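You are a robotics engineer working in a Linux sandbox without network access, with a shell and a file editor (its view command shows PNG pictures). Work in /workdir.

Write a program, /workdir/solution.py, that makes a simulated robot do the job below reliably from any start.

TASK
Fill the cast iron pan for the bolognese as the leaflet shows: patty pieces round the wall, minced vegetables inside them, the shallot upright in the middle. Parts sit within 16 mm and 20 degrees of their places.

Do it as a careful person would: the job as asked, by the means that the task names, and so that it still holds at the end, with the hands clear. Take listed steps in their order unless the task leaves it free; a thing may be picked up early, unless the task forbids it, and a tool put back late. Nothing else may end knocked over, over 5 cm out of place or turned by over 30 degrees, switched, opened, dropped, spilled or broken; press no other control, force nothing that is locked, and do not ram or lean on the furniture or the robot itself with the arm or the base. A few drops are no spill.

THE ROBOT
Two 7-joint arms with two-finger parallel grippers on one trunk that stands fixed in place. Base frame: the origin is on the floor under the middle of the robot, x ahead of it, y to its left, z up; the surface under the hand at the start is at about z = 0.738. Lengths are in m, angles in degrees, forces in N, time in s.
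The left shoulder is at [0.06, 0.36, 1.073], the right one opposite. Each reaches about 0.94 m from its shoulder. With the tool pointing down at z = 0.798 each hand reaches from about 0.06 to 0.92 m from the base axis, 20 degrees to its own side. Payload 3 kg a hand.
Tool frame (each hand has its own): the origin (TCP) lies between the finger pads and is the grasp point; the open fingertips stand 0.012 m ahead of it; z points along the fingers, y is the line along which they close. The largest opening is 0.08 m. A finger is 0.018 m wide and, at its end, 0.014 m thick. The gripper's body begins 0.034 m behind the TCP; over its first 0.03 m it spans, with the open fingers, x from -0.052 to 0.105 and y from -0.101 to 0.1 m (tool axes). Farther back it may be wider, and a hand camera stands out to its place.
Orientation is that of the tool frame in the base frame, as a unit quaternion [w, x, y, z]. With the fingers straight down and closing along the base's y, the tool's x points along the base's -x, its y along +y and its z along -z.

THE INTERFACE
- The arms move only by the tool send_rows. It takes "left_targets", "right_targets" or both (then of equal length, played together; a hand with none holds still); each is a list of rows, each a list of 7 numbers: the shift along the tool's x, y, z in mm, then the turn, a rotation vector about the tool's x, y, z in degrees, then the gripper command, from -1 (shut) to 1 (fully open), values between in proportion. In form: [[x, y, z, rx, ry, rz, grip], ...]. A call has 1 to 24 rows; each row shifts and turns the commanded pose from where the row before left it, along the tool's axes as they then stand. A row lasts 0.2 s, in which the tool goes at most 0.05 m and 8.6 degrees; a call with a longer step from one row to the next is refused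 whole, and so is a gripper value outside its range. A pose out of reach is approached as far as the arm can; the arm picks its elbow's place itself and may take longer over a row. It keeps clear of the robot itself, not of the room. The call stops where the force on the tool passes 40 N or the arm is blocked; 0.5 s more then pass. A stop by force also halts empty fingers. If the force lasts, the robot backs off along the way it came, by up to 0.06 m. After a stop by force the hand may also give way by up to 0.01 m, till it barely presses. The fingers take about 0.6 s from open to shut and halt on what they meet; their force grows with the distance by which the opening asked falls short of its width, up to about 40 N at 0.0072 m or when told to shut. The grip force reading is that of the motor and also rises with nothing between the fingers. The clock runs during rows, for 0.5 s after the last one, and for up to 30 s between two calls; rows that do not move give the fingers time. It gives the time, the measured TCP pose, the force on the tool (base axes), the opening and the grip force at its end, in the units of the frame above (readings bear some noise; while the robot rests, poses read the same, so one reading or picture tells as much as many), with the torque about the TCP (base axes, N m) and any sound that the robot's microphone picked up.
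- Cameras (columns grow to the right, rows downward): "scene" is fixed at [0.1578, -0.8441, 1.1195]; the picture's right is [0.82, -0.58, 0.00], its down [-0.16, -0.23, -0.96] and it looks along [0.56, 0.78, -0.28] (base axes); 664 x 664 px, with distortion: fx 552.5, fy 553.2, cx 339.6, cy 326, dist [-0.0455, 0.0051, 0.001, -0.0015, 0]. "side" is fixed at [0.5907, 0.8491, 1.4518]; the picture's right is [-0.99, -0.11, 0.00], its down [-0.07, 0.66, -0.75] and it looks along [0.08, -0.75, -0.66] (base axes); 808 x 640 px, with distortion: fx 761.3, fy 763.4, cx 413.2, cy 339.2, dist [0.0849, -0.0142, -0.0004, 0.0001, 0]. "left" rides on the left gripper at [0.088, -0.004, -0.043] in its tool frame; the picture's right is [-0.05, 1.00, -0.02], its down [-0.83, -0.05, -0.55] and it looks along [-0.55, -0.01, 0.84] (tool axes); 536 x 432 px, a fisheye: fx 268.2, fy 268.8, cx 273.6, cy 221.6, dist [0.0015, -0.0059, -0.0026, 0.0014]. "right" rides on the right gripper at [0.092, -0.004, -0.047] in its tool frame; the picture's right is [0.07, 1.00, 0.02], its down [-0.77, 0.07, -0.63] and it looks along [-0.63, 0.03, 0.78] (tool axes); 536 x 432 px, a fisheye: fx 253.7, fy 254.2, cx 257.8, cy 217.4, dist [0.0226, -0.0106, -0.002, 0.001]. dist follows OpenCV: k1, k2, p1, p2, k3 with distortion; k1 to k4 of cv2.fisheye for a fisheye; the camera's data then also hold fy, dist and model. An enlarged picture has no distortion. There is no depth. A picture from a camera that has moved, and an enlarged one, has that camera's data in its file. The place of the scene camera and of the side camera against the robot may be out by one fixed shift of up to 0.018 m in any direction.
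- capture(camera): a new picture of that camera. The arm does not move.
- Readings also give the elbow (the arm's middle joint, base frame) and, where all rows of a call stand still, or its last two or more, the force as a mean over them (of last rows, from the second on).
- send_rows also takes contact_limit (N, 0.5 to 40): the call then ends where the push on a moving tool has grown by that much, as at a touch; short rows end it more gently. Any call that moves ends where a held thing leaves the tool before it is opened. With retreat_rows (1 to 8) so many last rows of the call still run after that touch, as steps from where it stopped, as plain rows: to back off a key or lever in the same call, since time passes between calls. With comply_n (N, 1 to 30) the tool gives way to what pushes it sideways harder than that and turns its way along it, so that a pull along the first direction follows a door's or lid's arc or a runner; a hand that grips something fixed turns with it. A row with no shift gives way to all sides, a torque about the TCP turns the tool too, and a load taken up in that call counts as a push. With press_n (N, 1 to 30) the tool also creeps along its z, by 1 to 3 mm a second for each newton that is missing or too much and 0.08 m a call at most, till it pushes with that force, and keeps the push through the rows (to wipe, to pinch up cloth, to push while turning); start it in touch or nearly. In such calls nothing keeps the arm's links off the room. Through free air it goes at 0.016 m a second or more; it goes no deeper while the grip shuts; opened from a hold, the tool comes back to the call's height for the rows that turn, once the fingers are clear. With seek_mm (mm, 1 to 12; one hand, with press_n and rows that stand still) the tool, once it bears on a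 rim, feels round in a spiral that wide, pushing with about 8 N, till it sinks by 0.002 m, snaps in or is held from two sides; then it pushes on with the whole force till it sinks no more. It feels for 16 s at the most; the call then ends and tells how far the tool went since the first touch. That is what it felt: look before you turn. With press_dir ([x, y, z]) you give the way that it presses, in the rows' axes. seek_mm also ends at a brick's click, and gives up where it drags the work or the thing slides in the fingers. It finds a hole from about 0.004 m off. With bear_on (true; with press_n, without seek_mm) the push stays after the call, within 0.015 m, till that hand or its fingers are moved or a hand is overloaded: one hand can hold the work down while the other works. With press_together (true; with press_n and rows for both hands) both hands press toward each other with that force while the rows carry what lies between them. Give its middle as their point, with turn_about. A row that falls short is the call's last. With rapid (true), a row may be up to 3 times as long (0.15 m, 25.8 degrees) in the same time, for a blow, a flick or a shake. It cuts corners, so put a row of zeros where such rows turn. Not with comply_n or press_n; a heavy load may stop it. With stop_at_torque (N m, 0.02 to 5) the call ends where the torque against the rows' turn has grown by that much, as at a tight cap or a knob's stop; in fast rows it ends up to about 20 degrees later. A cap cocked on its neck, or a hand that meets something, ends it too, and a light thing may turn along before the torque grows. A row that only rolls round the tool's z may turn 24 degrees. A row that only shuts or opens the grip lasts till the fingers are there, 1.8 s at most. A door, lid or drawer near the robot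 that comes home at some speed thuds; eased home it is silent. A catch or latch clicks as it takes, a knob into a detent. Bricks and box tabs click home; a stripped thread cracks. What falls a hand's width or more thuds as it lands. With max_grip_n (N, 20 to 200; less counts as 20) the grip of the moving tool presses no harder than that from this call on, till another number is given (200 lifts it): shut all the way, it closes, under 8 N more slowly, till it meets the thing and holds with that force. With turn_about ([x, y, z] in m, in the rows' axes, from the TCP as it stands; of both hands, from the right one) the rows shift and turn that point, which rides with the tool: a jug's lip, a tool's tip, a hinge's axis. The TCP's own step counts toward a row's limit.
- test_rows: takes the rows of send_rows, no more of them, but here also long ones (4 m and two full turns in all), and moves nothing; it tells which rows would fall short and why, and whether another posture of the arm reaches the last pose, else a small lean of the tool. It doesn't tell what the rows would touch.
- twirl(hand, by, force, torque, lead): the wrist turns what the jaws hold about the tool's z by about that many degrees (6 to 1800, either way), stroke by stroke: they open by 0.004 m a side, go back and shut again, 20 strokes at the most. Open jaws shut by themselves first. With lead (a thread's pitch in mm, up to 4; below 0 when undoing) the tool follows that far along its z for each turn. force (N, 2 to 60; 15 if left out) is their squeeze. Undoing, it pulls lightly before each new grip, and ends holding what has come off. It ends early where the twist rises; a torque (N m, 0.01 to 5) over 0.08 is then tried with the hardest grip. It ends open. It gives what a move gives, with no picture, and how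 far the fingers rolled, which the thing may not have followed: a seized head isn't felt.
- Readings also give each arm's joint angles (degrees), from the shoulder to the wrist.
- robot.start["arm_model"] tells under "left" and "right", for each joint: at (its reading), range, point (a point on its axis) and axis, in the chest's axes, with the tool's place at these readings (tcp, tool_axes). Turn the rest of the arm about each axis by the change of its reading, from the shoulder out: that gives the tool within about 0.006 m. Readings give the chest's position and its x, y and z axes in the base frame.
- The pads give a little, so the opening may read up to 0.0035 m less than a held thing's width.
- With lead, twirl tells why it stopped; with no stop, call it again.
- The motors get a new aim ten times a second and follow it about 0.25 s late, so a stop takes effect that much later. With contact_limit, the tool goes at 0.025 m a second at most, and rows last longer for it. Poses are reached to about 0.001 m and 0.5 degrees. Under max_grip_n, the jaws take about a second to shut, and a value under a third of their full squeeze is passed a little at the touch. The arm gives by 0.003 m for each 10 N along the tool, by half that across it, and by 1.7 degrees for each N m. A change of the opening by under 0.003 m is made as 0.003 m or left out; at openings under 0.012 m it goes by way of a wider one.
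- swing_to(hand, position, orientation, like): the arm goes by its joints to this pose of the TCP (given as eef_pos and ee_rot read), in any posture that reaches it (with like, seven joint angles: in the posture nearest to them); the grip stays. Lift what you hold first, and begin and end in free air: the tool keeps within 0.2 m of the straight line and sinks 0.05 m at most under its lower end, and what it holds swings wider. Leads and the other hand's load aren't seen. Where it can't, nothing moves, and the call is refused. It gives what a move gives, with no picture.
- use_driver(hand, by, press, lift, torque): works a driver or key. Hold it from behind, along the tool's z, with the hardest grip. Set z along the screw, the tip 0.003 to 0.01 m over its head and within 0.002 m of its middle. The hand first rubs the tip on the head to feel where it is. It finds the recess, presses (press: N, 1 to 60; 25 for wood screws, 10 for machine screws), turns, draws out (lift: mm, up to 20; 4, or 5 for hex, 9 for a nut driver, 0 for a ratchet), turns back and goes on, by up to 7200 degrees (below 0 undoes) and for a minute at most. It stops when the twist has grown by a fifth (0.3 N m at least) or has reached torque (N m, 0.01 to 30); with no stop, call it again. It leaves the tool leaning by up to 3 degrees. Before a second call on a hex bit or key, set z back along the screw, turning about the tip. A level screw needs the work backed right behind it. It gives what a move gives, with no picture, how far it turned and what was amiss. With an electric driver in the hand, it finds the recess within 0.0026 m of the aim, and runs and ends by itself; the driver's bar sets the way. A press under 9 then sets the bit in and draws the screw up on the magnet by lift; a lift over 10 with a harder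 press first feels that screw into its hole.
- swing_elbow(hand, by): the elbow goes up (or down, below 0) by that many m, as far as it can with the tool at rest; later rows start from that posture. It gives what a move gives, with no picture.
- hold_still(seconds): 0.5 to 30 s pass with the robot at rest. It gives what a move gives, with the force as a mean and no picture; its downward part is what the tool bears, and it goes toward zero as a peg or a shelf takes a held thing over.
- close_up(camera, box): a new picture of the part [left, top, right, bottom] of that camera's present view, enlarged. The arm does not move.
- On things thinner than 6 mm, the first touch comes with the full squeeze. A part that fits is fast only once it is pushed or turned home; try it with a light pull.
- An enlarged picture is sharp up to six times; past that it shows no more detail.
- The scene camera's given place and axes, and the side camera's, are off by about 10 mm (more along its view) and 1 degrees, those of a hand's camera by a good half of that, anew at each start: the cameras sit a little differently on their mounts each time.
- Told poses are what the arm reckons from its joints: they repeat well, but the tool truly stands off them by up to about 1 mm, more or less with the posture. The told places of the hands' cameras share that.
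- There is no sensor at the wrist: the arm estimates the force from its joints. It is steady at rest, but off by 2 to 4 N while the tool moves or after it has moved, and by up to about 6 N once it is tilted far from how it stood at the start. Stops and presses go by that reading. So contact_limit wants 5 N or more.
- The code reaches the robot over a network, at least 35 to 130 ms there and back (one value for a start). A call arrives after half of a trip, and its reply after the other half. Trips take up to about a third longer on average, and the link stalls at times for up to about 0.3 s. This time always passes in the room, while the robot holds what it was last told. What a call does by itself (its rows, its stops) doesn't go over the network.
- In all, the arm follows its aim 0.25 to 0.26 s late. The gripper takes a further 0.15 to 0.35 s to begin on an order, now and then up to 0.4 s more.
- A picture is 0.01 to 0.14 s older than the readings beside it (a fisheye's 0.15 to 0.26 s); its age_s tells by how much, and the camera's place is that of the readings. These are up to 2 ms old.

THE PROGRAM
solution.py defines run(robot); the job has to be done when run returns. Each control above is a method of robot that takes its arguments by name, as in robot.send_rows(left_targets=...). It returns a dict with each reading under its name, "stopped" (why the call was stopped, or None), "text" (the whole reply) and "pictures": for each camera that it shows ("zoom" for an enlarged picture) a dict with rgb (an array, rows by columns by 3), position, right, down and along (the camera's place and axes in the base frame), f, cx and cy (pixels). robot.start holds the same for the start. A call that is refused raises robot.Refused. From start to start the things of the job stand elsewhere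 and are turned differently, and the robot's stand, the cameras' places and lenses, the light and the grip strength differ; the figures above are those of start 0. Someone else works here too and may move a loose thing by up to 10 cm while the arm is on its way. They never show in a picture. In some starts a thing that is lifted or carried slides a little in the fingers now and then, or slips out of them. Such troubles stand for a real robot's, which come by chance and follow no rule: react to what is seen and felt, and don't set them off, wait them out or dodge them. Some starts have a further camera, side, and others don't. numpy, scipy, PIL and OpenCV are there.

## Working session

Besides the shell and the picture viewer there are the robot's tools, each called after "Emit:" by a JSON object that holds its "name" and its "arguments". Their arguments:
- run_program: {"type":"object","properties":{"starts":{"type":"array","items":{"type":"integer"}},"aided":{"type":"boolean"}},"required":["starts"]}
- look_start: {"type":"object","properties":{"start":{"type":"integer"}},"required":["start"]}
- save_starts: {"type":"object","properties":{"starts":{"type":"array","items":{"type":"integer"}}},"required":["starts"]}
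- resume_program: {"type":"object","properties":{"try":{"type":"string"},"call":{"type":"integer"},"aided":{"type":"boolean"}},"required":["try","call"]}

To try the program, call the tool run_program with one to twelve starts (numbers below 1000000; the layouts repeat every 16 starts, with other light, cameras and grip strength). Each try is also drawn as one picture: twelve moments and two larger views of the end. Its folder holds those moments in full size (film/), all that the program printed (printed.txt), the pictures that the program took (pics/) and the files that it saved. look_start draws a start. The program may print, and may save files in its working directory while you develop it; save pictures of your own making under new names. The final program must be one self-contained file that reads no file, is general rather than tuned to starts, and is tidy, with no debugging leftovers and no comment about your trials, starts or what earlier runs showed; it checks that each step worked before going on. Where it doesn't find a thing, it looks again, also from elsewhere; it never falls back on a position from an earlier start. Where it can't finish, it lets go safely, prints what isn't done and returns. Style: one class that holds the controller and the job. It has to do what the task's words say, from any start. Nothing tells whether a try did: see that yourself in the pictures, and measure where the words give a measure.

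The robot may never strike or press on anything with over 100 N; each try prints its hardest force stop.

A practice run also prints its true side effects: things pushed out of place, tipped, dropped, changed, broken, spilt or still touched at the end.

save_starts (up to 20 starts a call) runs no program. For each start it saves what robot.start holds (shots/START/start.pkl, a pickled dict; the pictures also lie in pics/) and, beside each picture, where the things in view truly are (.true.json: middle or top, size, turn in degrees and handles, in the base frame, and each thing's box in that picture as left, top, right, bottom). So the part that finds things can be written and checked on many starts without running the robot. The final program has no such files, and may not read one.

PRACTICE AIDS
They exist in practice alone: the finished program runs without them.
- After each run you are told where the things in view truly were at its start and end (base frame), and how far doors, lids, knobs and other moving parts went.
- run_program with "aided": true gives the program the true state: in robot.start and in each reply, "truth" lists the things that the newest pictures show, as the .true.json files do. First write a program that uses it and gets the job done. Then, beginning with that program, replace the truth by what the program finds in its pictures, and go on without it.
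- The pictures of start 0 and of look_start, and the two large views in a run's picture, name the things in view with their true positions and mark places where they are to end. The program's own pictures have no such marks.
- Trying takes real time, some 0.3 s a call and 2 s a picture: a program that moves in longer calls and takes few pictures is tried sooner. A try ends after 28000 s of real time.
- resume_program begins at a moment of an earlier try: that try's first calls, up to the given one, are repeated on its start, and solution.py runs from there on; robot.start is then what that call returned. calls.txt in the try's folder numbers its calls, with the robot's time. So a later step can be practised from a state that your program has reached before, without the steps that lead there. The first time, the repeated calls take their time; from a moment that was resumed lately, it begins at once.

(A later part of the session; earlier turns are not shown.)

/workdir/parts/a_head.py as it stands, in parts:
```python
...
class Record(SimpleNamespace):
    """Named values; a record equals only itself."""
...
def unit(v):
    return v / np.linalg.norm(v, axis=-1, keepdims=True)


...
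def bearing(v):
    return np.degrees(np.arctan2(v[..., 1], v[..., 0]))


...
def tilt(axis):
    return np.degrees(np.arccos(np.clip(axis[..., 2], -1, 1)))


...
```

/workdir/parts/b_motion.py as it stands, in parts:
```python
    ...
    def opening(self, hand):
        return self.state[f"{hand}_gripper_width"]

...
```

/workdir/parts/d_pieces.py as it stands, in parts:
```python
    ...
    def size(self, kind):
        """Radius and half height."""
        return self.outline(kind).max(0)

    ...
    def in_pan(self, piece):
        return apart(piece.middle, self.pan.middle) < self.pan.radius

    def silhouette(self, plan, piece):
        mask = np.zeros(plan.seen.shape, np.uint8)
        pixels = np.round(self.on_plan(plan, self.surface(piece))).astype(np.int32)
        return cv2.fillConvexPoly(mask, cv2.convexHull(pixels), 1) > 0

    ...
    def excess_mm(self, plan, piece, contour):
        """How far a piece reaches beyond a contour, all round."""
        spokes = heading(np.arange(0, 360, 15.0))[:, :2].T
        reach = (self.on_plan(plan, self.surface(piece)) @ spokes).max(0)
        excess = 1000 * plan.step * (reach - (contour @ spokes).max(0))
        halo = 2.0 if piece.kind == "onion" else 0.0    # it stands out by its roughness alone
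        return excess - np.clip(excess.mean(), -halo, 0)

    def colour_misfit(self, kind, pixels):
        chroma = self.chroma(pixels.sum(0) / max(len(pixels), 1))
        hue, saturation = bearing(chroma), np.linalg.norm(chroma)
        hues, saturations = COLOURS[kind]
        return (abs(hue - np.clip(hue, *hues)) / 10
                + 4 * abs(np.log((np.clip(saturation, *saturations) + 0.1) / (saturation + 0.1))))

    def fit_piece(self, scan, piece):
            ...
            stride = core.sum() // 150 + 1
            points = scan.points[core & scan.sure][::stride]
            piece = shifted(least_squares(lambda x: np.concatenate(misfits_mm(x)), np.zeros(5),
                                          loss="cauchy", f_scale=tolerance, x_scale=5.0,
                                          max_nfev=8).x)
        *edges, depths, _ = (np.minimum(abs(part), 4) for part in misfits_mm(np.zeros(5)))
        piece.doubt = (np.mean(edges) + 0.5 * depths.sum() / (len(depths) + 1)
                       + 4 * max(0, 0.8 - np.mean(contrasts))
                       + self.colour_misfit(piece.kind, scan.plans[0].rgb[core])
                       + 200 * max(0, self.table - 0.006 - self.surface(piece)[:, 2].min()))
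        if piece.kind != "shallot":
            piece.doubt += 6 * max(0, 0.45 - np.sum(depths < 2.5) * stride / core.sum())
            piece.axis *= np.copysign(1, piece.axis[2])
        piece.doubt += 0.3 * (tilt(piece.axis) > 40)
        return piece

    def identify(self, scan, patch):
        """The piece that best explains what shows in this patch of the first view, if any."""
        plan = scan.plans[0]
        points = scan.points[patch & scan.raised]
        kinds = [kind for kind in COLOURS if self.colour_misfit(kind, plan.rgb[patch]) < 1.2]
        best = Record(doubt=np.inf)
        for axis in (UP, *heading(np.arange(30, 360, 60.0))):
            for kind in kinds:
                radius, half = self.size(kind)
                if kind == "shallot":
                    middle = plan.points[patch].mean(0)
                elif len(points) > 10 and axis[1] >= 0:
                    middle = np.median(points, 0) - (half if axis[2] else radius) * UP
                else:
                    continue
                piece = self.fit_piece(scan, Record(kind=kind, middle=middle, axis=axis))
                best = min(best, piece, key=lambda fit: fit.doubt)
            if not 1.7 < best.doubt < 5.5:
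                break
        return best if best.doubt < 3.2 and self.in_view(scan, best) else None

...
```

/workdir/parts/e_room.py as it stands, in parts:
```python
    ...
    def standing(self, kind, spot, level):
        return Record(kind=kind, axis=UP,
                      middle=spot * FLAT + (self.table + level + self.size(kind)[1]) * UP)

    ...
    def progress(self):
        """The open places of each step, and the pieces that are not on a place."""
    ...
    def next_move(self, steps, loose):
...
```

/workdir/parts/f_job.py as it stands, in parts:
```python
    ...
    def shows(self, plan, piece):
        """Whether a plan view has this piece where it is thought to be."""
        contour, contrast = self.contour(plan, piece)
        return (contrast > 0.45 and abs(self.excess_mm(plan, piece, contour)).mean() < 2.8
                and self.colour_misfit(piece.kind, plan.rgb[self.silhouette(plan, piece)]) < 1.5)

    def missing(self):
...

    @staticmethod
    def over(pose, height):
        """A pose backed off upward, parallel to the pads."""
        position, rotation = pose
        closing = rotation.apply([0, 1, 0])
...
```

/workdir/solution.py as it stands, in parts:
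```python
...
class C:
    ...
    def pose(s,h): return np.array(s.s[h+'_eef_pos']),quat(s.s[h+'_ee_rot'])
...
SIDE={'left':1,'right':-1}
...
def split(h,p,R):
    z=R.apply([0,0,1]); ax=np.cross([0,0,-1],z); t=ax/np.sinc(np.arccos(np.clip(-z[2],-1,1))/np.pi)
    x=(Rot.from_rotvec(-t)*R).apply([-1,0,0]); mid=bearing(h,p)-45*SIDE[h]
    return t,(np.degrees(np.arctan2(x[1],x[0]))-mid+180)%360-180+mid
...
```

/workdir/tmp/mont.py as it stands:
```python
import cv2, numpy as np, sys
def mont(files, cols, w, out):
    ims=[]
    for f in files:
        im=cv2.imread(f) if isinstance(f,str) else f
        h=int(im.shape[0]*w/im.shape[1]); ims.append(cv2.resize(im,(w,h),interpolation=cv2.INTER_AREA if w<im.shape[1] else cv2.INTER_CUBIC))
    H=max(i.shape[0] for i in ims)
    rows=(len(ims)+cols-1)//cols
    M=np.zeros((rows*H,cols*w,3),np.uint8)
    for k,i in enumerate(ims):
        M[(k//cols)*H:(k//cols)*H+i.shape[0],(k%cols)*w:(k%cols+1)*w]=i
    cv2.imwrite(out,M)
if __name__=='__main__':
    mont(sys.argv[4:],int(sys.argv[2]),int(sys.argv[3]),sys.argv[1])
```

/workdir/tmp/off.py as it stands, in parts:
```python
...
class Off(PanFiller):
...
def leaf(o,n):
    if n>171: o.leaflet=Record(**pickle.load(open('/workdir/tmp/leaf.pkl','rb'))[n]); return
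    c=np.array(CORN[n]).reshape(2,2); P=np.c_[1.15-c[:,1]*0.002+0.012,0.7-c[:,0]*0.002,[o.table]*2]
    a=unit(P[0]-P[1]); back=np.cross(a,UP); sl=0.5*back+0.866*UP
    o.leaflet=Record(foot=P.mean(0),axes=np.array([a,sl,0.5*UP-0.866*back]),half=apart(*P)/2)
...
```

View /workdir/tmp/a.png

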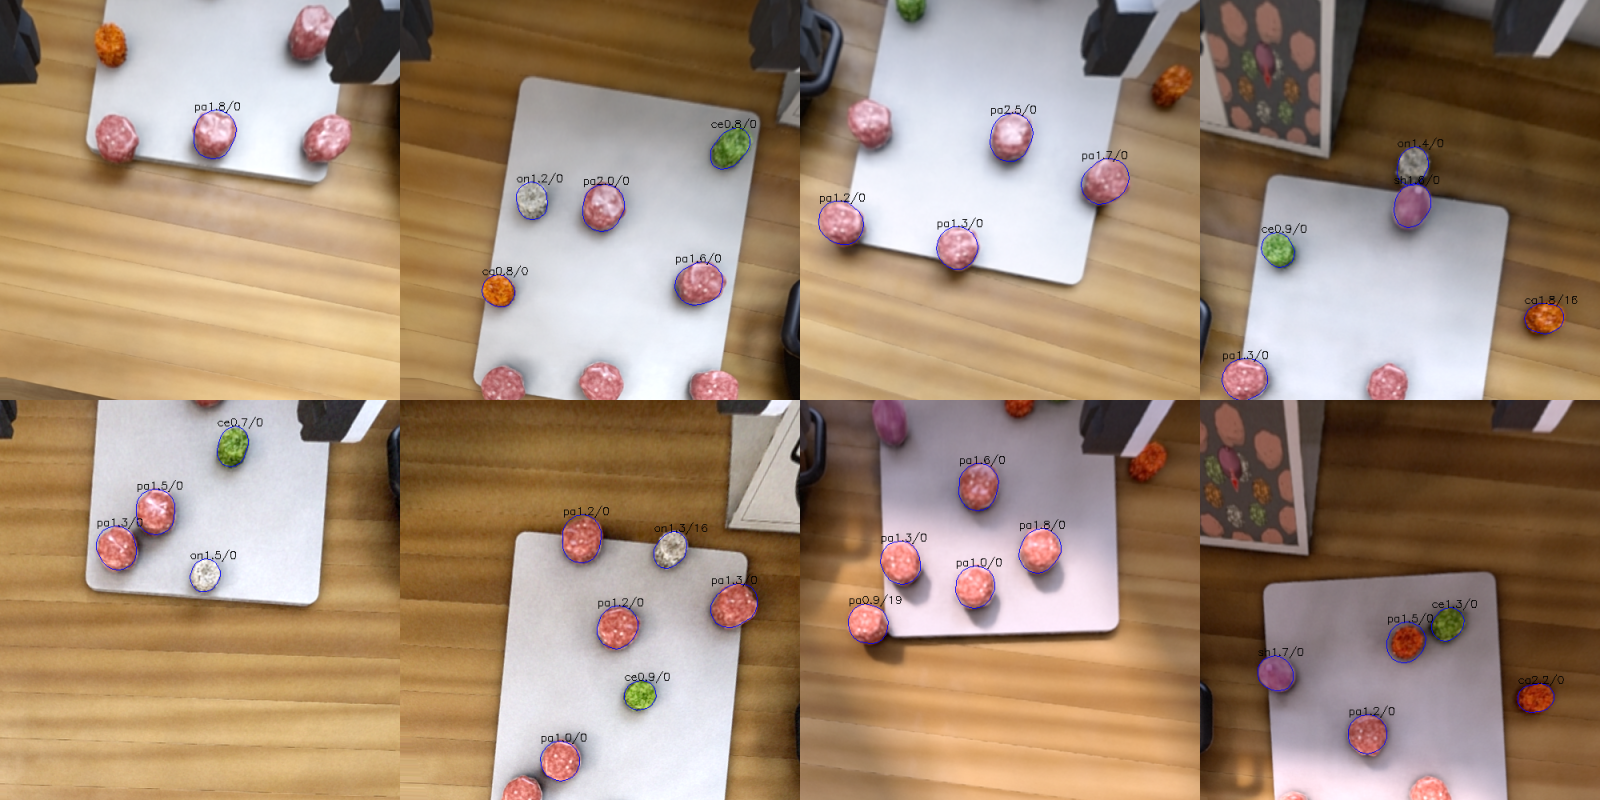

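```bash
cd /workdir; python3 - <<'E'
s=open('parts/d_pieces.py').read()
s=s.replace('''    def colour_misfit(self, kind, pixels):
        chroma = self.chroma(pixels.sum(0) / max(len(pixels), 1))
        hue, saturation = bearing(chroma), np.linalg.norm(chroma)
''','''    @staticmethod
    def colour_misfit(kind, chroma):
        hue, saturation = bearing(chroma), np.linalg.norm(chroma, axis=-1)
''')
s=s.replace("self.colour_misfit(piece.kind, scan.plans[0].rgb[core])","self.colour_misfit(piece.kind, np.median(scan.plans[0].chroma[core], 0))")
s=s.replace('''        kinds = [kind for kind in COLOURS if self.colour_misfit(kind, plan.rgb[patch]) < 1.2]
''','''        kinds = [kind for kind in COLOURS
                 if np.percentile(self.colour_misfit(kind, plan.chroma[patch]), 30) < 1]
''')
open('parts/d_pieces.py','w').write(s)
s=open('parts/f_job.py').read()
s=s.replace('''        return (contrast > 0.45 and abs(self.excess_mm(plan, piece, contour)).mean() < 2.8
                and self.colour_misfit(piece.kind, plan.rgb[self.silhouette(plan, piece)]) < 1.5)
''','''        chroma = plan.chroma[self.silhouette(plan, piece)]
        return (contrast > 0.45 and abs(self.excess_mm(plan, piece, contour)).mean() < 2.8
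                and self.colour_misfit(piece.kind, np.median(chroma, 0)) < 1.5)
''')
open('parts/f_job.py','w').write(s)
E
cd tmp; cat > t15.py <<'E'
from off import *
from multiprocessing import Pool
EX={160:(.74,-.36,.85,.22),161:(.87,.06,.71,.32),162:(.85,.22,.77,.27),163:(.79,.08,.88,.27),164:(.76,.5,.88,.34),165:(.83,-.21,.86,.28),166:(.82,.09,.89,.3),167:(.68,.17,.83,.25),168:(.89,.205,.9,.28),169:(.9,.31,.84,.31),170:(.54,-.24,.926,.158),171:(.83,.26,.79,.46),172:(.77,.25,.82,.1),173:(.72,.22,.79,.32),174:(.85,-.29,.86,.35),175:(.6,-.33,.75,.22)}
def one(n):
    o=Off(n); leaf(o,n); o.state=o.d['start']; t=time.time()
    o.pieces=[Record(kind=[k for k in COLOURS if k in T['name']][0],middle=np.array(T['centre']),axis=UP,doubt=1) for T in o.T[1:]]
    for p,T in zip(o.pieces,o.T[1:]):
        if T.get('tilt',0)>10:
            d=p.middle-o.pan.middle-(0,0.34*np.sign(p.middle[1]-o.pan.middle[1]),0); d=np.array([np.sign(d[0]),0,0]) if abs(d[0])/0.15>abs(d[1])/0.115 else np.array([0,np.sign(d[1]),0])
            p.axis=unit(UP+d*np.tan(np.radians(T['tilt'])))
    e=EX[n]
    for k,xy in(('onion',e[:2]),('shallot',e[2:])): p=o.standing(k,np.array([*xy,0]),0.01*(n not in(161,163,165,170,171) or k=='onion')); p.doubt=1; o.pieces.append(p)
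    out=[]
    for _ in range(25):
        steps,loose=o.progress()
        if not steps: break
        try: m=o.next_move(steps,loose)
        except Setback as e: out.append('FAIL '+str([(p.kind,p.middle.round(3).tolist()) for p in loose])); break
        out.append(f"{m.hand[0]}{m.piece.kind[:2]}{'' if o.in_pan(m.place) else '*'}{m.cost-4.5:.0f}/{tilt(-m.put[1].apply(UP)):.0f}")
        m.piece.middle,m.piece.axis=m.place.middle,UP
    return f"{n} {time.time()-t:.0f}s "+' '.join(out)
if __name__=='__main__':
    with Pool(2) as P:
        for r in P.map(one,[int(a) for a in sys.argv[1:]] or range(160,176)): print(r)
E
OMP_NUM_THREADS=1 timeout 550 python3 t15.py 160 170
```

```text
160 6s rpa3/36 lpa4/0 rpa5/42 lpa3/36 rpa3/30 lpa4/24 rpa4/0 lpa4/12 rpa4/0 lpa4/0 rca0/0 lce5/24 ron1/12 ron0/6 lce13/6 lca20/30 lsh3/24
170 5s rpa2/0 lpa3/6 rpa5/12 lpa2/0 rpa2/6 lpa3/0 rpa5/6 lpa6/24 rpa5/12 lpa2/0 lca3/18 rce0/0 lon3/0 rca1/6 lce2/12 ron4/6 lsh23/36
```

```bash
cd /workdir/tmp; OMP_NUM_THREADS=1 timeout 550 python3 t15.py
cat > debug_tail.py <<'E'


import pickle, traceback, time as _time
np.set_printoptions(suppress=True, precision=3, linewidth=200)
class Debug(PanFiller):
    def __init__(s, robot):
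        super().__init__(robot); s.n = 0; s.forces = []
    def say(s, *a): print(f"[{s.state['time']:.0f}]", *a)
    def dump(s, tag, **kw):
        def plain(x):
            if isinstance(x, Record): return {k: (v.astype(np.uint8) if k == 'rgb' else plain(v)) for k, v in vars(x).items()}
            if isinstance(x, (list, tuple)): return [plain(a) for a in x]
            return x
        s.n += 1
        pickle.dump({k: plain(v) for k, v in dict(kw, pan=s.pan, leaflet=s.leaflet, table=s.table, white=s.white, pieces=s.pieces, state={k: v for k, v in s.state.items() if k != 'pictures'}).items()}, open(f'd{s.n:03d}_{tag}.pkl', 'wb'))
    def stereo(s, views, middle, half, step):
        s.dump('scan', views=views, middle=middle, half=half, step=step, hand=[h for h in SIDE if not s.parked[h]][0])
        return super().stereo(views, middle, half, step)
    def find_pan(s):
        super().find_pan(); s.say('PAN', s.pan.middle, round(s.pan.radius, 4), s.pan.angle, 'table', round(s.table, 4), 'leaf', s.leaflet.foot, round(s.leaflet.half, 3), tilt(s.leaflet.axes[2]).round(1), s.mount_error)
    def settle(s, p):
        p.raw = (round(1000 * (p.middle[2] - s.table - s.size(p.kind)[1]), 1), round(float(tilt(p.axis)))); super().settle(p)
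    def find_pieces(s, scan, white):
        t = _time.process_time(); f = super().find_pieces(scan, white)
        s.say(f'LOOK d{s.n} {"N" if scan.step < 0.0007 else "F"} {_time.process_time() - t:.1f}s', ' '.join(f"{p.kind[:2]}({p.middle[0]:.3f},{p.middle[1]:.3f} z{p.raw[0]} t{p.raw[1]} D{p.doubt:.1f})" for p in f)); return f
    def send(s, hand, steps, **o):
        r = super().send(hand, steps, **o)
        if r: s.say('STOP', hand, r, s.state[hand + '_eef_pos'], s.state[hand + '_force'])
        for l in s.state['text'].split('\n'):
            if 'sound' in l.lower() or 'thud' in l.lower(): s.say('SOUND', l)
        return r
    def take(s, m):
        s.say(f'TAKE {m.hand} {m.piece.kind} {m.piece.middle} t{tilt(m.piece.axis):.0f} -> {m.place.middle} cost {m.cost:.1f} lean {tilt(-m.pick[1].apply(UP)):.0f}/{tilt(-m.put[1].apply(UP)):.0f} rise {1000 * (m.pick[0][2] - m.piece.middle[2]):.1f}/{1000 * (m.put[0][2] - m.place.middle[2]):.1f}'); super().take(m)
    def squeeze(s, hand, n):
        f = super().squeeze(hand, n); s.forces.append(f"{1000 * s.opening(hand):.1f}:{f:.1f}" + ('' if n == 1 else 'm')); return f
    def pinch(s, hand, w, f):
        s.forces = []; r = super().pinch(hand, w, f); s.say(f'PINCH {1000 * w:.1f}', *s.forces, r); s.forces = []; return r
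    def carry(s, m):
        try: super().carry(m)
        finally: s.say('CARRY', *s.forces)
    def creep(s, hand, p, r, *a):
        e0 = s.pose(hand)[0] - p; x = super().creep(hand, p, r, *a); s.say('CREEP', (1000 * e0).round(1), (1000 * (s.pose(hand)[0] - p)).round(1), np.degrees((s.pose(hand)[1] * r.inv()).magnitude()).round(1), s.state[hand + '_force']); return x
    def close_up(s, *a): s.last_view = super().close_up(*a); return s.last_view
    def capture(s, *a): s.last_view = super().capture(*a); return s.last_view
    def check_piece(s, hand, piece):
        try: super().check_piece(hand, piece)
        finally: s.dump('piece', view=s.last_view, piece=piece, hand=hand)
    def check_pan(s, hand, *a):
        try: super().check_pan(hand, *a)
        finally: s.dump('pan', view=s.last_view, hand=hand)


def run(robot):
    Debug(robot).run()
E
cat > /workdir/tmp/build.sh <<'E'
cd /workdir; cat parts/*.py > solution.py; [ "$1" = d ] && cat tmp/debug_tail.py $2 >> solution.py; python3 -c "import ast;ast.parse(open('solution.py').read())"; wc -l solution.py
E
sh build.sh d; df -h /workdir | tail -1
```

```text
160 6s rpa3/36 lpa4/0 rpa5/42 lpa3/36 rpa3/30 lpa4/24 rpa4/0 lpa4/12 rpa4/0 lpa4/0 rca0/0 lce5/24 ron1/12 ron0/6 lce13/6 lca20/30 lsh3/24
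161 6s rpa4/36 lpa4/6 rpa4/0 lpa5/6 rpa8/6 lpa4/0 rpa4/6 lpa4/6 rpa5/0 rpa11/24 rca0/6 lce1/0 ron0/0 rca6/0 lce15/24 lon*31/30 ron8/18 lsh4/24
162 5s rpa4/42 lpa4/42 rpa4/0 lpa3/36 lpa3/36 rpa5/18 rpa4/0 lpa4/0 rpa4/6 lpa6/12 rca0/6 rce1/12 lon0/0 rca1/6 lce0/6 lon9/24 lsh3/24
163 11s rpa3/0 lpa6/6 rpa3/12 rpa2/0 rpa8/0 lpa6/6 lpa4/0 rpa5/0 rpa10/30 lpa*12/6 rpa7/12 rce0/6 ron4/18 rce0/6 lca10/12 lon13/24 lca*12/0 rca7/6 lsh6/30
164 6s rpa2/6 lpa3/6 rpa2/6 lpa2/6 lpa2/0 rpa3/0 lpa3/0 rpa2/0 lpa2/0 rpa8/18 rca0/0 rce0/12 lon1/12 lca2/12 rce0/12 lon1/0 lsh4/18
165 4s rpa3/6 lpa3/24 rpa1/0 lpa3/12 rpa2/6 lpa4/6 rpa4/6 lpa3/0 rpa6/24 lpa3/0 lca0/0 rce0/0 ron1/0 lca0/0 lce0/0 ron3/0 lsh5/12
166 6s rpa4/36 lpa4/12 rpa5/0 lpa4/24 rpa2/30 lpa4/12 rpa4/6 lpa4/0 rpa4/12 lpa10/30 rca0/0 rce0/0 ron0/6 lce0/6 lon8/12 lca*30/36 rca8/12 lsh3/24
167 5s rpa4/18 lpa3/12 rpa1/0 lpa2/6 rpa2/6 lpa4/6 rpa4/6 lpa3/6 rpa4/6 lpa4/12 rca0/0 rce1/6 ron1/12 lca0/0 lce2/0 lon1/0 lsh4/0
168 5s rpa5/12 lpa3/12 rpa5/12 lpa3/0 rpa4/6 lpa4/6 rpa5/6 lpa4/0 rpa3/12 lpa7/30 rca1/12 rce0/6 ron0/0 lca3/24 lce5/6 lon10/24 lsh5/24
169 5s rpa3/0 lpa3/0 rpa3/18 lpa4/12 rpa2/0 lpa3/0 rpa3/0 lpa4/18 rpa3/0 lpa10/36 rca0/0 ron1/12 lca0/0 lce3/0 lon12/18 rce17/30 lsh3/24
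170 5s rpa2/0 lpa3/6 rpa5/12 lpa2/0 rpa2/6 lpa3/0 rpa5/6 lpa6/24 rpa5/12 lpa2/0 lca3/18 rce0/0 lon3/0 rca1/6 lce2/12 ron4/6 lsh23/36
171 4s rpa3/12 lpa4/12 rpa4/12 lpa4/12 rpa3/6 lpa4/12 rpa4/6 lpa4/12 rpa3/0 lpa6/24 rca1/12 rce1/12 lon1/0 lca1/0 rce4/18 lon3/0 lsh3/24
172 5s rpa5/6 lpa3/6 rpa5/6 lpa4/0 rpa8/0 lpa5/6 rpa4/6 lpa4/0 rpa6/12 rpa10/0 lca5/12 lce1/6 ron0/6 rca0/0 rce0/0 lon16/12 lsh4/24
173 5s rpa2/6 lpa2/6 rpa2/6 lpa2/6 rpa1/6 lpa3/6 rpa3/0 lpa3/6 rpa3/6 lpa5/12 rca1/12 rce0/6 ron1/6 lca0/0 lce1/0 lon1/0 lsh4/0
174 6s lpa2/18 rpa2/0 lpa2/6 rpa2/6 rpa10/24 lpa4/6 rpa3/18 lpa2/0 rpa2/0 rpa11/12 lca1/0 lce3/24 ron2/0 rca0/0 lce0/0 ron4/6 lsh5/24
175 5s rpa1/0 lpa2/6 rpa2/24 lpa1/0 rpa1/6 lpa3/0 rpa3/6 lpa3/6 rpa3/0 lpa6/12 lca0/0 rce1/12 ron3/18 lca1/0 lce1/6 ron2/6 lsh4/0
1307 solution.py
/dev/vda        252G  3.5G   78G   5% /
```

Emit:
{"name": "run_program", "arguments": {"starts": [192,196,197,199]}}

```text
start 192: the program ran to its end; ended at 2068 s after 1071 calls; force stops 9, the hardest at 210 N; side effects: none; picture: runs/017_start192/film.png
truly, at the start (base frame, m): cast iron pan middle [0.706, 0.001, 0.768], turned -88.0 degrees; patty piece middle [0.676, -0.286, 0.76], turned 136.0 degrees; patty piece middle [0.632, 0.413, 0.755], turned -105.0 degrees; patty piece middle [0.55, -0.251, 0.76], turned -131.0 degrees; patty piece middle [0.641, 0.331, 0.76], turned 45.0 degrees; patty piece middle [0.822, -0.355, 0.76], turned 151.0 degrees; patty piece middle [0.624, 0.263, 0.76], turned -9.0 degrees; patty piece middle [0.783, -0.475, 0.75], turned -161.0 degrees; patty piece middle [0.739, 0.45, 0.76], turned 69.0 degrees; patty piece middle [0.682, -0.412, 0.76], turned -92.0 degrees; patty piece middle [0.731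, 0.291, 0.76], turned -134.0 degrees; minced carrot portion middle [0.684, -0.232, 0.759], turned -32.0 degrees; minced celery portion middle [0.915, 0.314, 0.759], turned -111.0 degrees; minced onion portion middle [0.607, -0.419, 0.759], turned -65.0 degrees; minced carrot portion middle [0.923, 0.416, 0.754], turned 1.0 degrees; minced celery portion middle [0.838, 0.167, 0.753], turned 89.0 degrees
truly, at the end (base frame, m): cast iron pan middle [0.706, 0.001, 0.768], turned -88.0 degrees; patty piece middle [0.805, -0.031, 0.755], turned 176.0 degrees; patty piece middle [0.804, 0.034, 0.755], turned -47.0 degrees; patty piece middle [0.643, -0.087, 0.755], turned -111.0 degrees; patty piece middle [0.762, 0.085, 0.755], turned -6.0 degrees; patty piece middle [0.705, -0.106, 0.755], turned -19.0 degrees; patty piece middle [0.703, 0.105, 0.755], turned -20.0 degrees; patty piece middle [0.604, -0.034, 0.755], turned 150.0 degrees; patty piece middle [0.641, 0.084, 0.755], turned 19.0 degrees; patty piece middle [0.767, -0.084, 0.755], turned -73.0 degrees; patty piece middle [0.604, 0.032, 0.755], turned -165.0 degrees; minced carrot portion middle [0.705, -0.047, 0.754], turned -23.0 degrees; minced celery portion middle [0.663, 0.023, 0.754], turned 9.0 degrees; minced onion portion middle [0.663, -0.024, 0.754], turned -56.0 degrees; minced carrot portion middle [0.923, 0.416, 0.754], turned 1.0 degrees; minced celery portion middle [0.839, 0.167, 0.753], turned 89.0 degrees
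 commanded pose is now the measured one [0.6722, -0.6455, 0.9643] [2.1, 1.4, -1.2]
Searching on: the right hand did not get there: stopped in row 3 (right hand): the force on the tool passed its limit at 40 N (the readings are from after the stop); the commanded pose is now the measured one
[1899] LOOK d126 F 5.6s ce(0.662,0.023 z6.2 t4 D1.8) pa(0.610,0.029 z5.7 t4 D1.8) pa(0.706,0.103 z5.1 t4 D2.0) pa(0.641,0.083 z5.6 t4 D2.3)
[1912] LOOK d127 F 0.1s 
[1919] LOOK d128 F 1.5s 
[1928] LOOK d129 F 0.1s 
[1938] LOOK d130 F 2.1s 
[1948] LOOK d131 F 27.1s ca(0.705,-0.051 z3.0 t5 D1.9) pa(0.809,0.031 z2.7 t4 D1.9) pa(0.809,-0.031 z2.6 t13 D2.0) pa(0.707,-0.109 z2.8 t3 D2.0) pa(0.642,0.084 z3.1 t10 D2.1) pa(0.647,-0.086 z2.9 t12 D2.3) on(0.748,0.024 z2.9 t25 D2.3) on(0.661,-0.028 z2.9 t2 D2.4) pa(0.763,0.083 z4.4 t7 D2.4) pa(0.699,0.107 z4.2 t3 D2.6) pa(0.608,-0.040 z3.2 t1 D2.6) pa(0.601,0.031 z3.3 t7 D2.7) pa(0.765,-0.089 z3.3 t14 D2.7) ce(0.663,0.019 z2.6 t17 D3.0)
[1985] LOOK d132 N 8.9s on(0.744,0.025 z2.7 t4 D1.6) pa(0.759,0.088 z3.0 t3 D1.7) pa(0.804,0.034 z7.2 t36 D2.7)
[1985] TAKE left patty [0.804 0.034 0.758] t36 -> [0.803 0.035 0.756] cost 13.2 lean 13/12 rise 11.4/13.5
[2000] CREEP [-4.2  3.7 33.4] [0.3 0.2 0.4] 0.2 [-0.7, -1.0, 2.2]
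[2009] PINCH 40.5 49.9:0.1 47.1:0.2 44.0:0.1 41.6:1.8 41.6:1.7m True
[2022] CREEP [-0.2  0.1 28.9] [0.5 0.1 0.6] 0.2 [-0.1, -1.8, 4.0]
[2027] CARRY 41.6:1.8 41.6:1.5
[2034] LOOK d135 F 24.3s pa(0.704,-0.106 z3.4 t13 D1.8) pa(0.637,0.085 z3.8 t4 D2.0) pa(0.767,-0.080 z3.1 t3 D2.3) ca(0.707,-0.048 z0.8 t26 D2.3) pa(0.757,0.088 z2.6 t4 D2.3) pa(0.703,0.106 z2.0 t19 D2.3) pa(0.605,0.031 z3.9 t2 D2.4) pa(0.604,-0.035 z5.1 t5 D2.4) pa(0.641,-0.087 z4.0 t6 D2.5) on(0.748,0.026 z0.4 t10 D2.5) pa(0.808,-0.031 z1.7 t10 D2.6) on(0.659,-0.025 z1.3 t33 D2.7) pa(0.805,0.035 z1.2 t10 D2.9) ce(0.660,0.024 z4.3 t13 D3.0)
Trying again: no piece can be brought to an open place
Trying again: no piece can be brought to an open place
Trying again: no piece can be brought to an open place
Trying again: no piece can be brought to an open place
Trying again: no piece can be brought to an open place
Trying again: no piece can be brought to an open place
Trying again: no piece can be brought to an open place
Trying again: no piece can be brought to an open place
Trying again: no piece can be brought to an open place
Trying again: no piece can be brought to an open place
Not done: the pan still lacks 1 patty, 2 carrot, 1 celery, 1 onion, 1 shallot

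start 196: the simulator could not run this start; take another

start 197: the program ran to its end; ended at 1440 s after 743 calls; force stops 0; side effects: none; picture: runs/017_start197/film.png
truly, at the start (base frame, m): cast iron pan middle [0.669, -0.013, 0.766], turned -83.0 degrees; patty piece middle [0.847, -0.302, 0.759], turned -84.0 degrees; patty piece middle [0.535, 0.372, 0.759], turned -62.0 degrees; patty piece middle [0.704, -0.41, 0.759], turned 122.0 degrees; patty piece middle [0.514, 0.278, 0.759], turned -54.0 degrees; patty piece middle [0.656, -0.374, 0.759], turned 44.0 degrees; patty piece middle [0.554, 0.208, 0.759], turned -61.0 degrees; patty piece middle [0.615, -0.41, 0.759], turned -37.0 degrees; patty piece middle [0.647, 0.386, 0.759], turned 20.0 degrees; patty piece middle [0.891, -0.368, 0.759], turned 172.0 degrees; patty piece middle [0.639, 0.204, 0.759], turned -118.0 degrees; minced carrot portion middle [0.743, 0.426, 0.758], turned 3.0 degrees; minced celery portion middle [0.703, -0.332, 0.758], turned 83.0 degrees; minced onion portion middle [0.727, -0.225, 0.758], turned -59.0 degrees; minced carrot portion middle [0.8, 0.415, 0.758], turned 105.0 degrees; minced celery portion middle [0.789, 0.234, 0.758], turned 174.0 degrees
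truly, at the end (base frame, m): cast iron pan middle [0.669, -0.013, 0.766], turned -83.0 degrees; patty piece middle [0.765, -0.034, 0.754], turned -63.0 degrees; patty piece middle [0.658, 0.08, 0.754], turned -102.0 degrees; patty piece middle [0.734, -0.083, 0.754], turned 142.0 degrees; patty piece middle [0.575, 0.003, 0.754], turned -74.0 degrees; patty piece middle [0.622, -0.099, 0.754], turned 74.0 degrees; patty piece middle [0.603, 0.056, 0.754], turned -82.0 degrees; patty piece middle [0.582, -0.056, 0.754], turned 2.0 degrees; patty piece middle [0.715, 0.069, 0.754], turned -41.0 degrees; patty piece middle [0.679, -0.109, 0.754], turned 172.0 degrees; patty piece middle [0.759, 0.026, 0.754], turned -168.0 degrees; minced carrot portion middle [0.664, 0.029, 0.753], turned -37.0 degrees; minced celery portion middle [0.709, -0.033, 0.753], turned 103.0 degrees; minced onion portion middle [0.634, -0.04, 0.753], turned -85.0 degrees; minced carrot portion middle [0.674, -0.058, 0.753], turned 65.0 degrees; minced celery portion middle [0.63, 0.002, 0.753], turned 114.0 degrees
s on(0.705,0.011 z3.8 t5 D0.9) on(0.633,-0.042 z3.4 t10 D1.5) ca(0.663,0.029 z3.9 t7 D1.7) pa(0.735,-0.088 z4.3 t4 D1.8) ca(0.672,-0.059 z1.6 t45 D1.9) pa(0.658,0.084 z3.9 t5 D2.1) ce(0.708,-0.032 z3.5 t3 D2.1) pa(0.679,-0.110 z5.0 t1 D2.1) pa(0.581,-0.057 z4.4 t6 D2.2) pa(0.715,0.070 z3.3 t5 D2.3) ce(0.631,0.002 z3.9 t1 D2.3) pa(0.621,-0.100 z4.7 t3 D2.3) pa(0.601,0.057 z3.9 t5 D2.5) pa(0.574,0.006 z4.2 t6 D2.5) pa(0.766,-0.033 z3.9 t8 D2.5) pa(0.764,0.026 z4.1 t3 D2.6)
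[1313] LOOK d82 N 12.2s on(0.633,-0.040 z4.5 t6 D0.9) ce(0.708,-0.032 z4.6 t1 D1.5) ca(0.674,-0.059 z4.7 t3 D1.6) pa(0.680,-0.110 z5.2 t3 D1.7) pa(0.621,-0.101 z5.2 t3 D2.0) ce(0.631,0.002 z4.5 t3 D2.0) pa(0.736,-0.087 z5.0 t2 D2.0)
[1338] LOOK d83 N 0.1s sh(0.862,0.278 z-2.7 t8 D0.8)
[1338] TAKE left shallot [0.862 0.278 0.762] t0 -> [ 0.669 -0.015  0.767] cost 8.3 lean 12/12 rise 9.5/14.5
Trying again: the shallot is no longer where it was seen
[1362] LOOK d85 N 0.1s sh(0.862,0.278 z-2.8 t2 D1.0)
[1362] TAKE left shallot [0.862 0.278 0.762] t0 -> [ 0.669 -0.015  0.767] cost 8.3 lean 12/12 rise 9.5/14.5
[1374] CREEP [-0.1  0.1 45.9] [-0.2 -0.7  0.8] 0.3 [1.5, -0.3, -0.1]
[1382] PINCH 31.1 40.0:0.1 37.0:0.1 34.1:0.0 32.1:3.9 32.1:3.8m True
[1393] CREEP [-0.3 -0.2 28.2] [-0.5  0.3 -0.2] 0.1 [-1.3, 1.4, -1.2]
[1397] CARRY 32.1:3.5 32.1:3.7
[1406] LOOK d88 F 22.2s on(0.705,0.011 z3.1 t9 D0.7) ca(0.663,0.029 z3.6 t8 D1.2) ca(0.672,-0.059 z3.8 t2 D1.4) on(0.632,-0.041 z2.9 t6 D1.5) ce(0.707,-0.034 z3.9 t3 D1.7) pa(0.714,0.071 z3.0 t12 D1.9) pa(0.736,-0.089 z4.3 t2 D2.0) pa(0.679,-0.111 z3.9 t6 D2.1) pa(0.763,0.025 z3.4 t5 D2.2) pa(0.622,-0.101 z3.9 t7 D2.2) pa(0.658,0.082 z3.2 t4 D2.2) ce(0.629,0.001 z3.4 t8 D2.3) pa(0.575,0.004 z3.7 t6 D2.3) pa(0.601,0.055 z3.2 t5 D2.3) pa(0.577,-0.056 z4.3 t5 D2.4) pa(0.766,-0.034 z4.1 t7 D2.5) sh(0.667,-0.015 z-0.5 t34 D2.6)
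Trying again: no piece can be brought to an open place
Trying again: no piece can be brought to an open place
Trying again: no piece can be brought to an open place
Trying again: no piece can be brought to an open place
Trying again: no piece can be brought to an open place
Trying again: no piece can be brought to an open place
Trying again: no piece can be brought to an open place
Trying again: no piece can be brought to an open place
Trying again: no piece can be brought to an open place
Trying again: no piece can be brought to an open place
Trying again: no piece can be brought to an open place
Not done: the pan still lacks 1 shallot

start 199: the program ran to its end; ended at 1463 s after 785 calls; force stops 0; side effects: none; picture: runs/017_start199/film.png
truly, at the start (base frame, m): cast iron pan middle [0.632, -0.037, 0.772], turned -92.0 degrees; patty piece middle [0.442, -0.429, 0.765], turned 124.0 degrees; patty piece middle [0.547, 0.417, 0.765], turned -58.0 degrees; patty piece middle [0.701, -0.404, 0.765], turned -176.0 degrees; patty piece middle [0.636, 0.398, 0.765], turned -89.0 degrees; patty piece middle [0.552, -0.289, 0.765], turned 161.0 degrees; patty piece middle [0.625, 0.355, 0.765], turned 6.0 degrees; patty piece middle [0.666, -0.326, 0.765], turned 76.0 degrees; patty piece middle [0.605, 0.206, 0.765], turned -134.0 degrees; patty piece middle [0.539, -0.227, 0.765], turned -17.0 degrees; patty piece middle [0.523, 0.306, 0.765], turned -65.0 degrees; minced carrot portion middle [0.789, -0.328, 0.764], turned 99.0 degrees; minced celery portion middle [0.577, -0.363, 0.764], turned 177.0 degrees; minced onion portion middle [0.569, -0.448, 0.764], turned 5.0 degrees; minced carrot portion middle [0.735, 0.436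, 0.755], turned -17.0 degrees; minced celery portion middle [0.826, 0.363, 0.764], turned -141.0 degrees
truly, at the end (base frame, m): cast iron pan middle [0.632, -0.037, 0.772], turned -92.0 degrees; patty piece middle [0.573, -0.109, 0.761], turned -165.0 degrees; patty piece middle [0.72, -0.012, 0.761], turned -59.0 degrees; patty piece middle [0.626, -0.131, 0.761], turned -145.0 degrees; patty piece middle [0.689, 0.036, 0.761], turned -110.0 degrees; patty piece middle [0.544, -0.063, 0.761], turned -178.0 degrees; patty piece middle [0.544, -0.004, 0.761], turned -29.0 degrees; patty piece middle [0.681, -0.113, 0.761], turned 125.0 degrees; patty piece middle [0.635, 0.058, 0.761], turned -175.0 degrees; patty piece middle [0.719, -0.071, 0.761], turned 74.0 degrees; patty piece middle [0.581, 0.041, 0.761], turned -95.0 degrees; minced carrot portion middle [0.627, -0.078, 0.76], turned 159.0 degrees; minced celery portion middle [0.666, -0.059, 0.76], turned -123.0 degrees; minced onion portion middle [0.594, -0.055, 0.76], turned 45.0 degrees; minced carrot portion middle [0.634, 0.006, 0.76], turned -26.0 degrees; minced celery portion middle [0.598, -0.013, 0.76], turned 176.0 degrees
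1.0, 0.0, 0.8]
[1341] PINCH 29.8 39.0:0.0 35.8:0.1 33.0:0.0 30.1:0.3 30.1:0.2m 29.1:2.4 29.1:2.7m True
[1351] CREEP [ 0.4  0.3 27.8] [-0.8  0.1 -0.3] 0.3 [-0.1, 1.7, 0.9]
[1355] CARRY 29.1:3.0 29.1:3.2
[1362] LOOK d82 F 21.6s on(0.667,-0.018 z2.7 t3 D1.0) ca(0.634,0.008 z3.6 t10 D1.4) pa(0.542,-0.001 z3.4 t2 D1.7) ca(0.626,-0.078 z2.8 t15 D1.7) pa(0.582,0.044 z3.5 t1 D1.7) pa(0.628,-0.131 z3.3 t1 D1.7) pa(0.681,-0.118 z3.2 t1 D1.7) pa(0.574,-0.109 z3.3 t4 D1.8) on(0.594,-0.055 z2.6 t9 D1.9) pa(0.717,-0.072 z3.3 t6 D2.1) pa(0.635,0.059 z3.4 t7 D2.2) ce(0.665,-0.056 z3.3 t8 D2.3) pa(0.718,-0.009 z3.3 t1 D2.3) pa(0.544,-0.062 z3.3 t4 D2.3) pa(0.693,0.041 z3.9 t6 D2.3) ce(0.597,-0.010 z2.3 t11 D2.4) pa(0.630,-0.035 z9.2 t24 D2.7)
[1396] LOOK d83 F 26.2s on(0.668,-0.017 z5.4 t4 D1.6) on(0.595,-0.055 z5.3 t15 D1.7) pa(0.581,0.042 z5.8 t3 D1.8) pa(0.545,-0.000 z5.0 t7 D1.8) pa(0.626,-0.130 z4.4 t3 D2.0) on(0.694,0.039 z7.5 t9 D2.0) pa(0.573,-0.108 z4.9 t4 D2.0) pa(0.544,-0.062 z4.8 t6 D2.0) ca(0.633,0.005 z6.4 t6 D2.1) ca(0.628,-0.078 z4.4 t5 D2.1) ce(0.666,-0.060 z5.2 t3 D2.1) pa(0.636,0.057 z5.1 t6 D2.1) pa(0.684,-0.119 z5.5 t7 D2.2) pa(0.720,-0.008 z5.2 t5 D2.4) pa(0.724,-0.070 z5.0 t15 D2.7) ce(0.598,-0.014 z4.9 t8 D2.8) sh(0.628,-0.033 z3.8 t148 D2.9) on(0.566,-0.034 z0.7 t43 D3.0)
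[1429] LOOK d84 F 27.3s on(0.669,-0.017 z5.4 t4 D1.4) pa(0.582,0.042 z6.3 t0 D1.5) pa(0.720,-0.010 z6.1 t1 D1.7) ce(0.667,-0.059 z5.4 t3 D1.9) pa(0.547,-0.063 z5.8 t2 D1.9) ca(0.633,0.006 z5.6 t2 D1.9) pa(0.574,-0.109 z5.9 t1 D2.0) pa(0.626,-0.131 z5.3 t5 D2.1) pa(0.684,-0.118 z6.1 t2 D2.1) pa(0.690,0.039 z6.0 t3 D2.1) ca(0.626,-0.077 z5.6 t1 D2.1) pa(0.640,0.057 z6.5 t20 D2.1) pa(0.545,-0.003 z5.7 t5 D2.2) on(0.595,-0.056 z2.6 t65 D2.3) pa(0.723,-0.070 z5.5 t9 D2.5) sh(0.631,-0.036 z-1.1 t67 D2.7) ce(0.600,-0.013 z6.3 t22 D2.7)
Trying again: no piece can be brought to an open place
Trying again: no piece can be brought to an open place
Trying again: no piece can be brought to an open place
Trying again: no piece can be brought to an open place
Trying again: no piece can be brought to an open place
Trying again: no piece can be brought to an open place
Trying again: no piece can be brought to an open place
Trying again: no piece can be brought to an open place
Trying again: no piece can be brought to an open place
Trying again: no piece can be brought to an open place
Trying again: no piece can be brought to an open place
Not done: the pan still lacks 1 celery, 1 onion, 1 shallot
```

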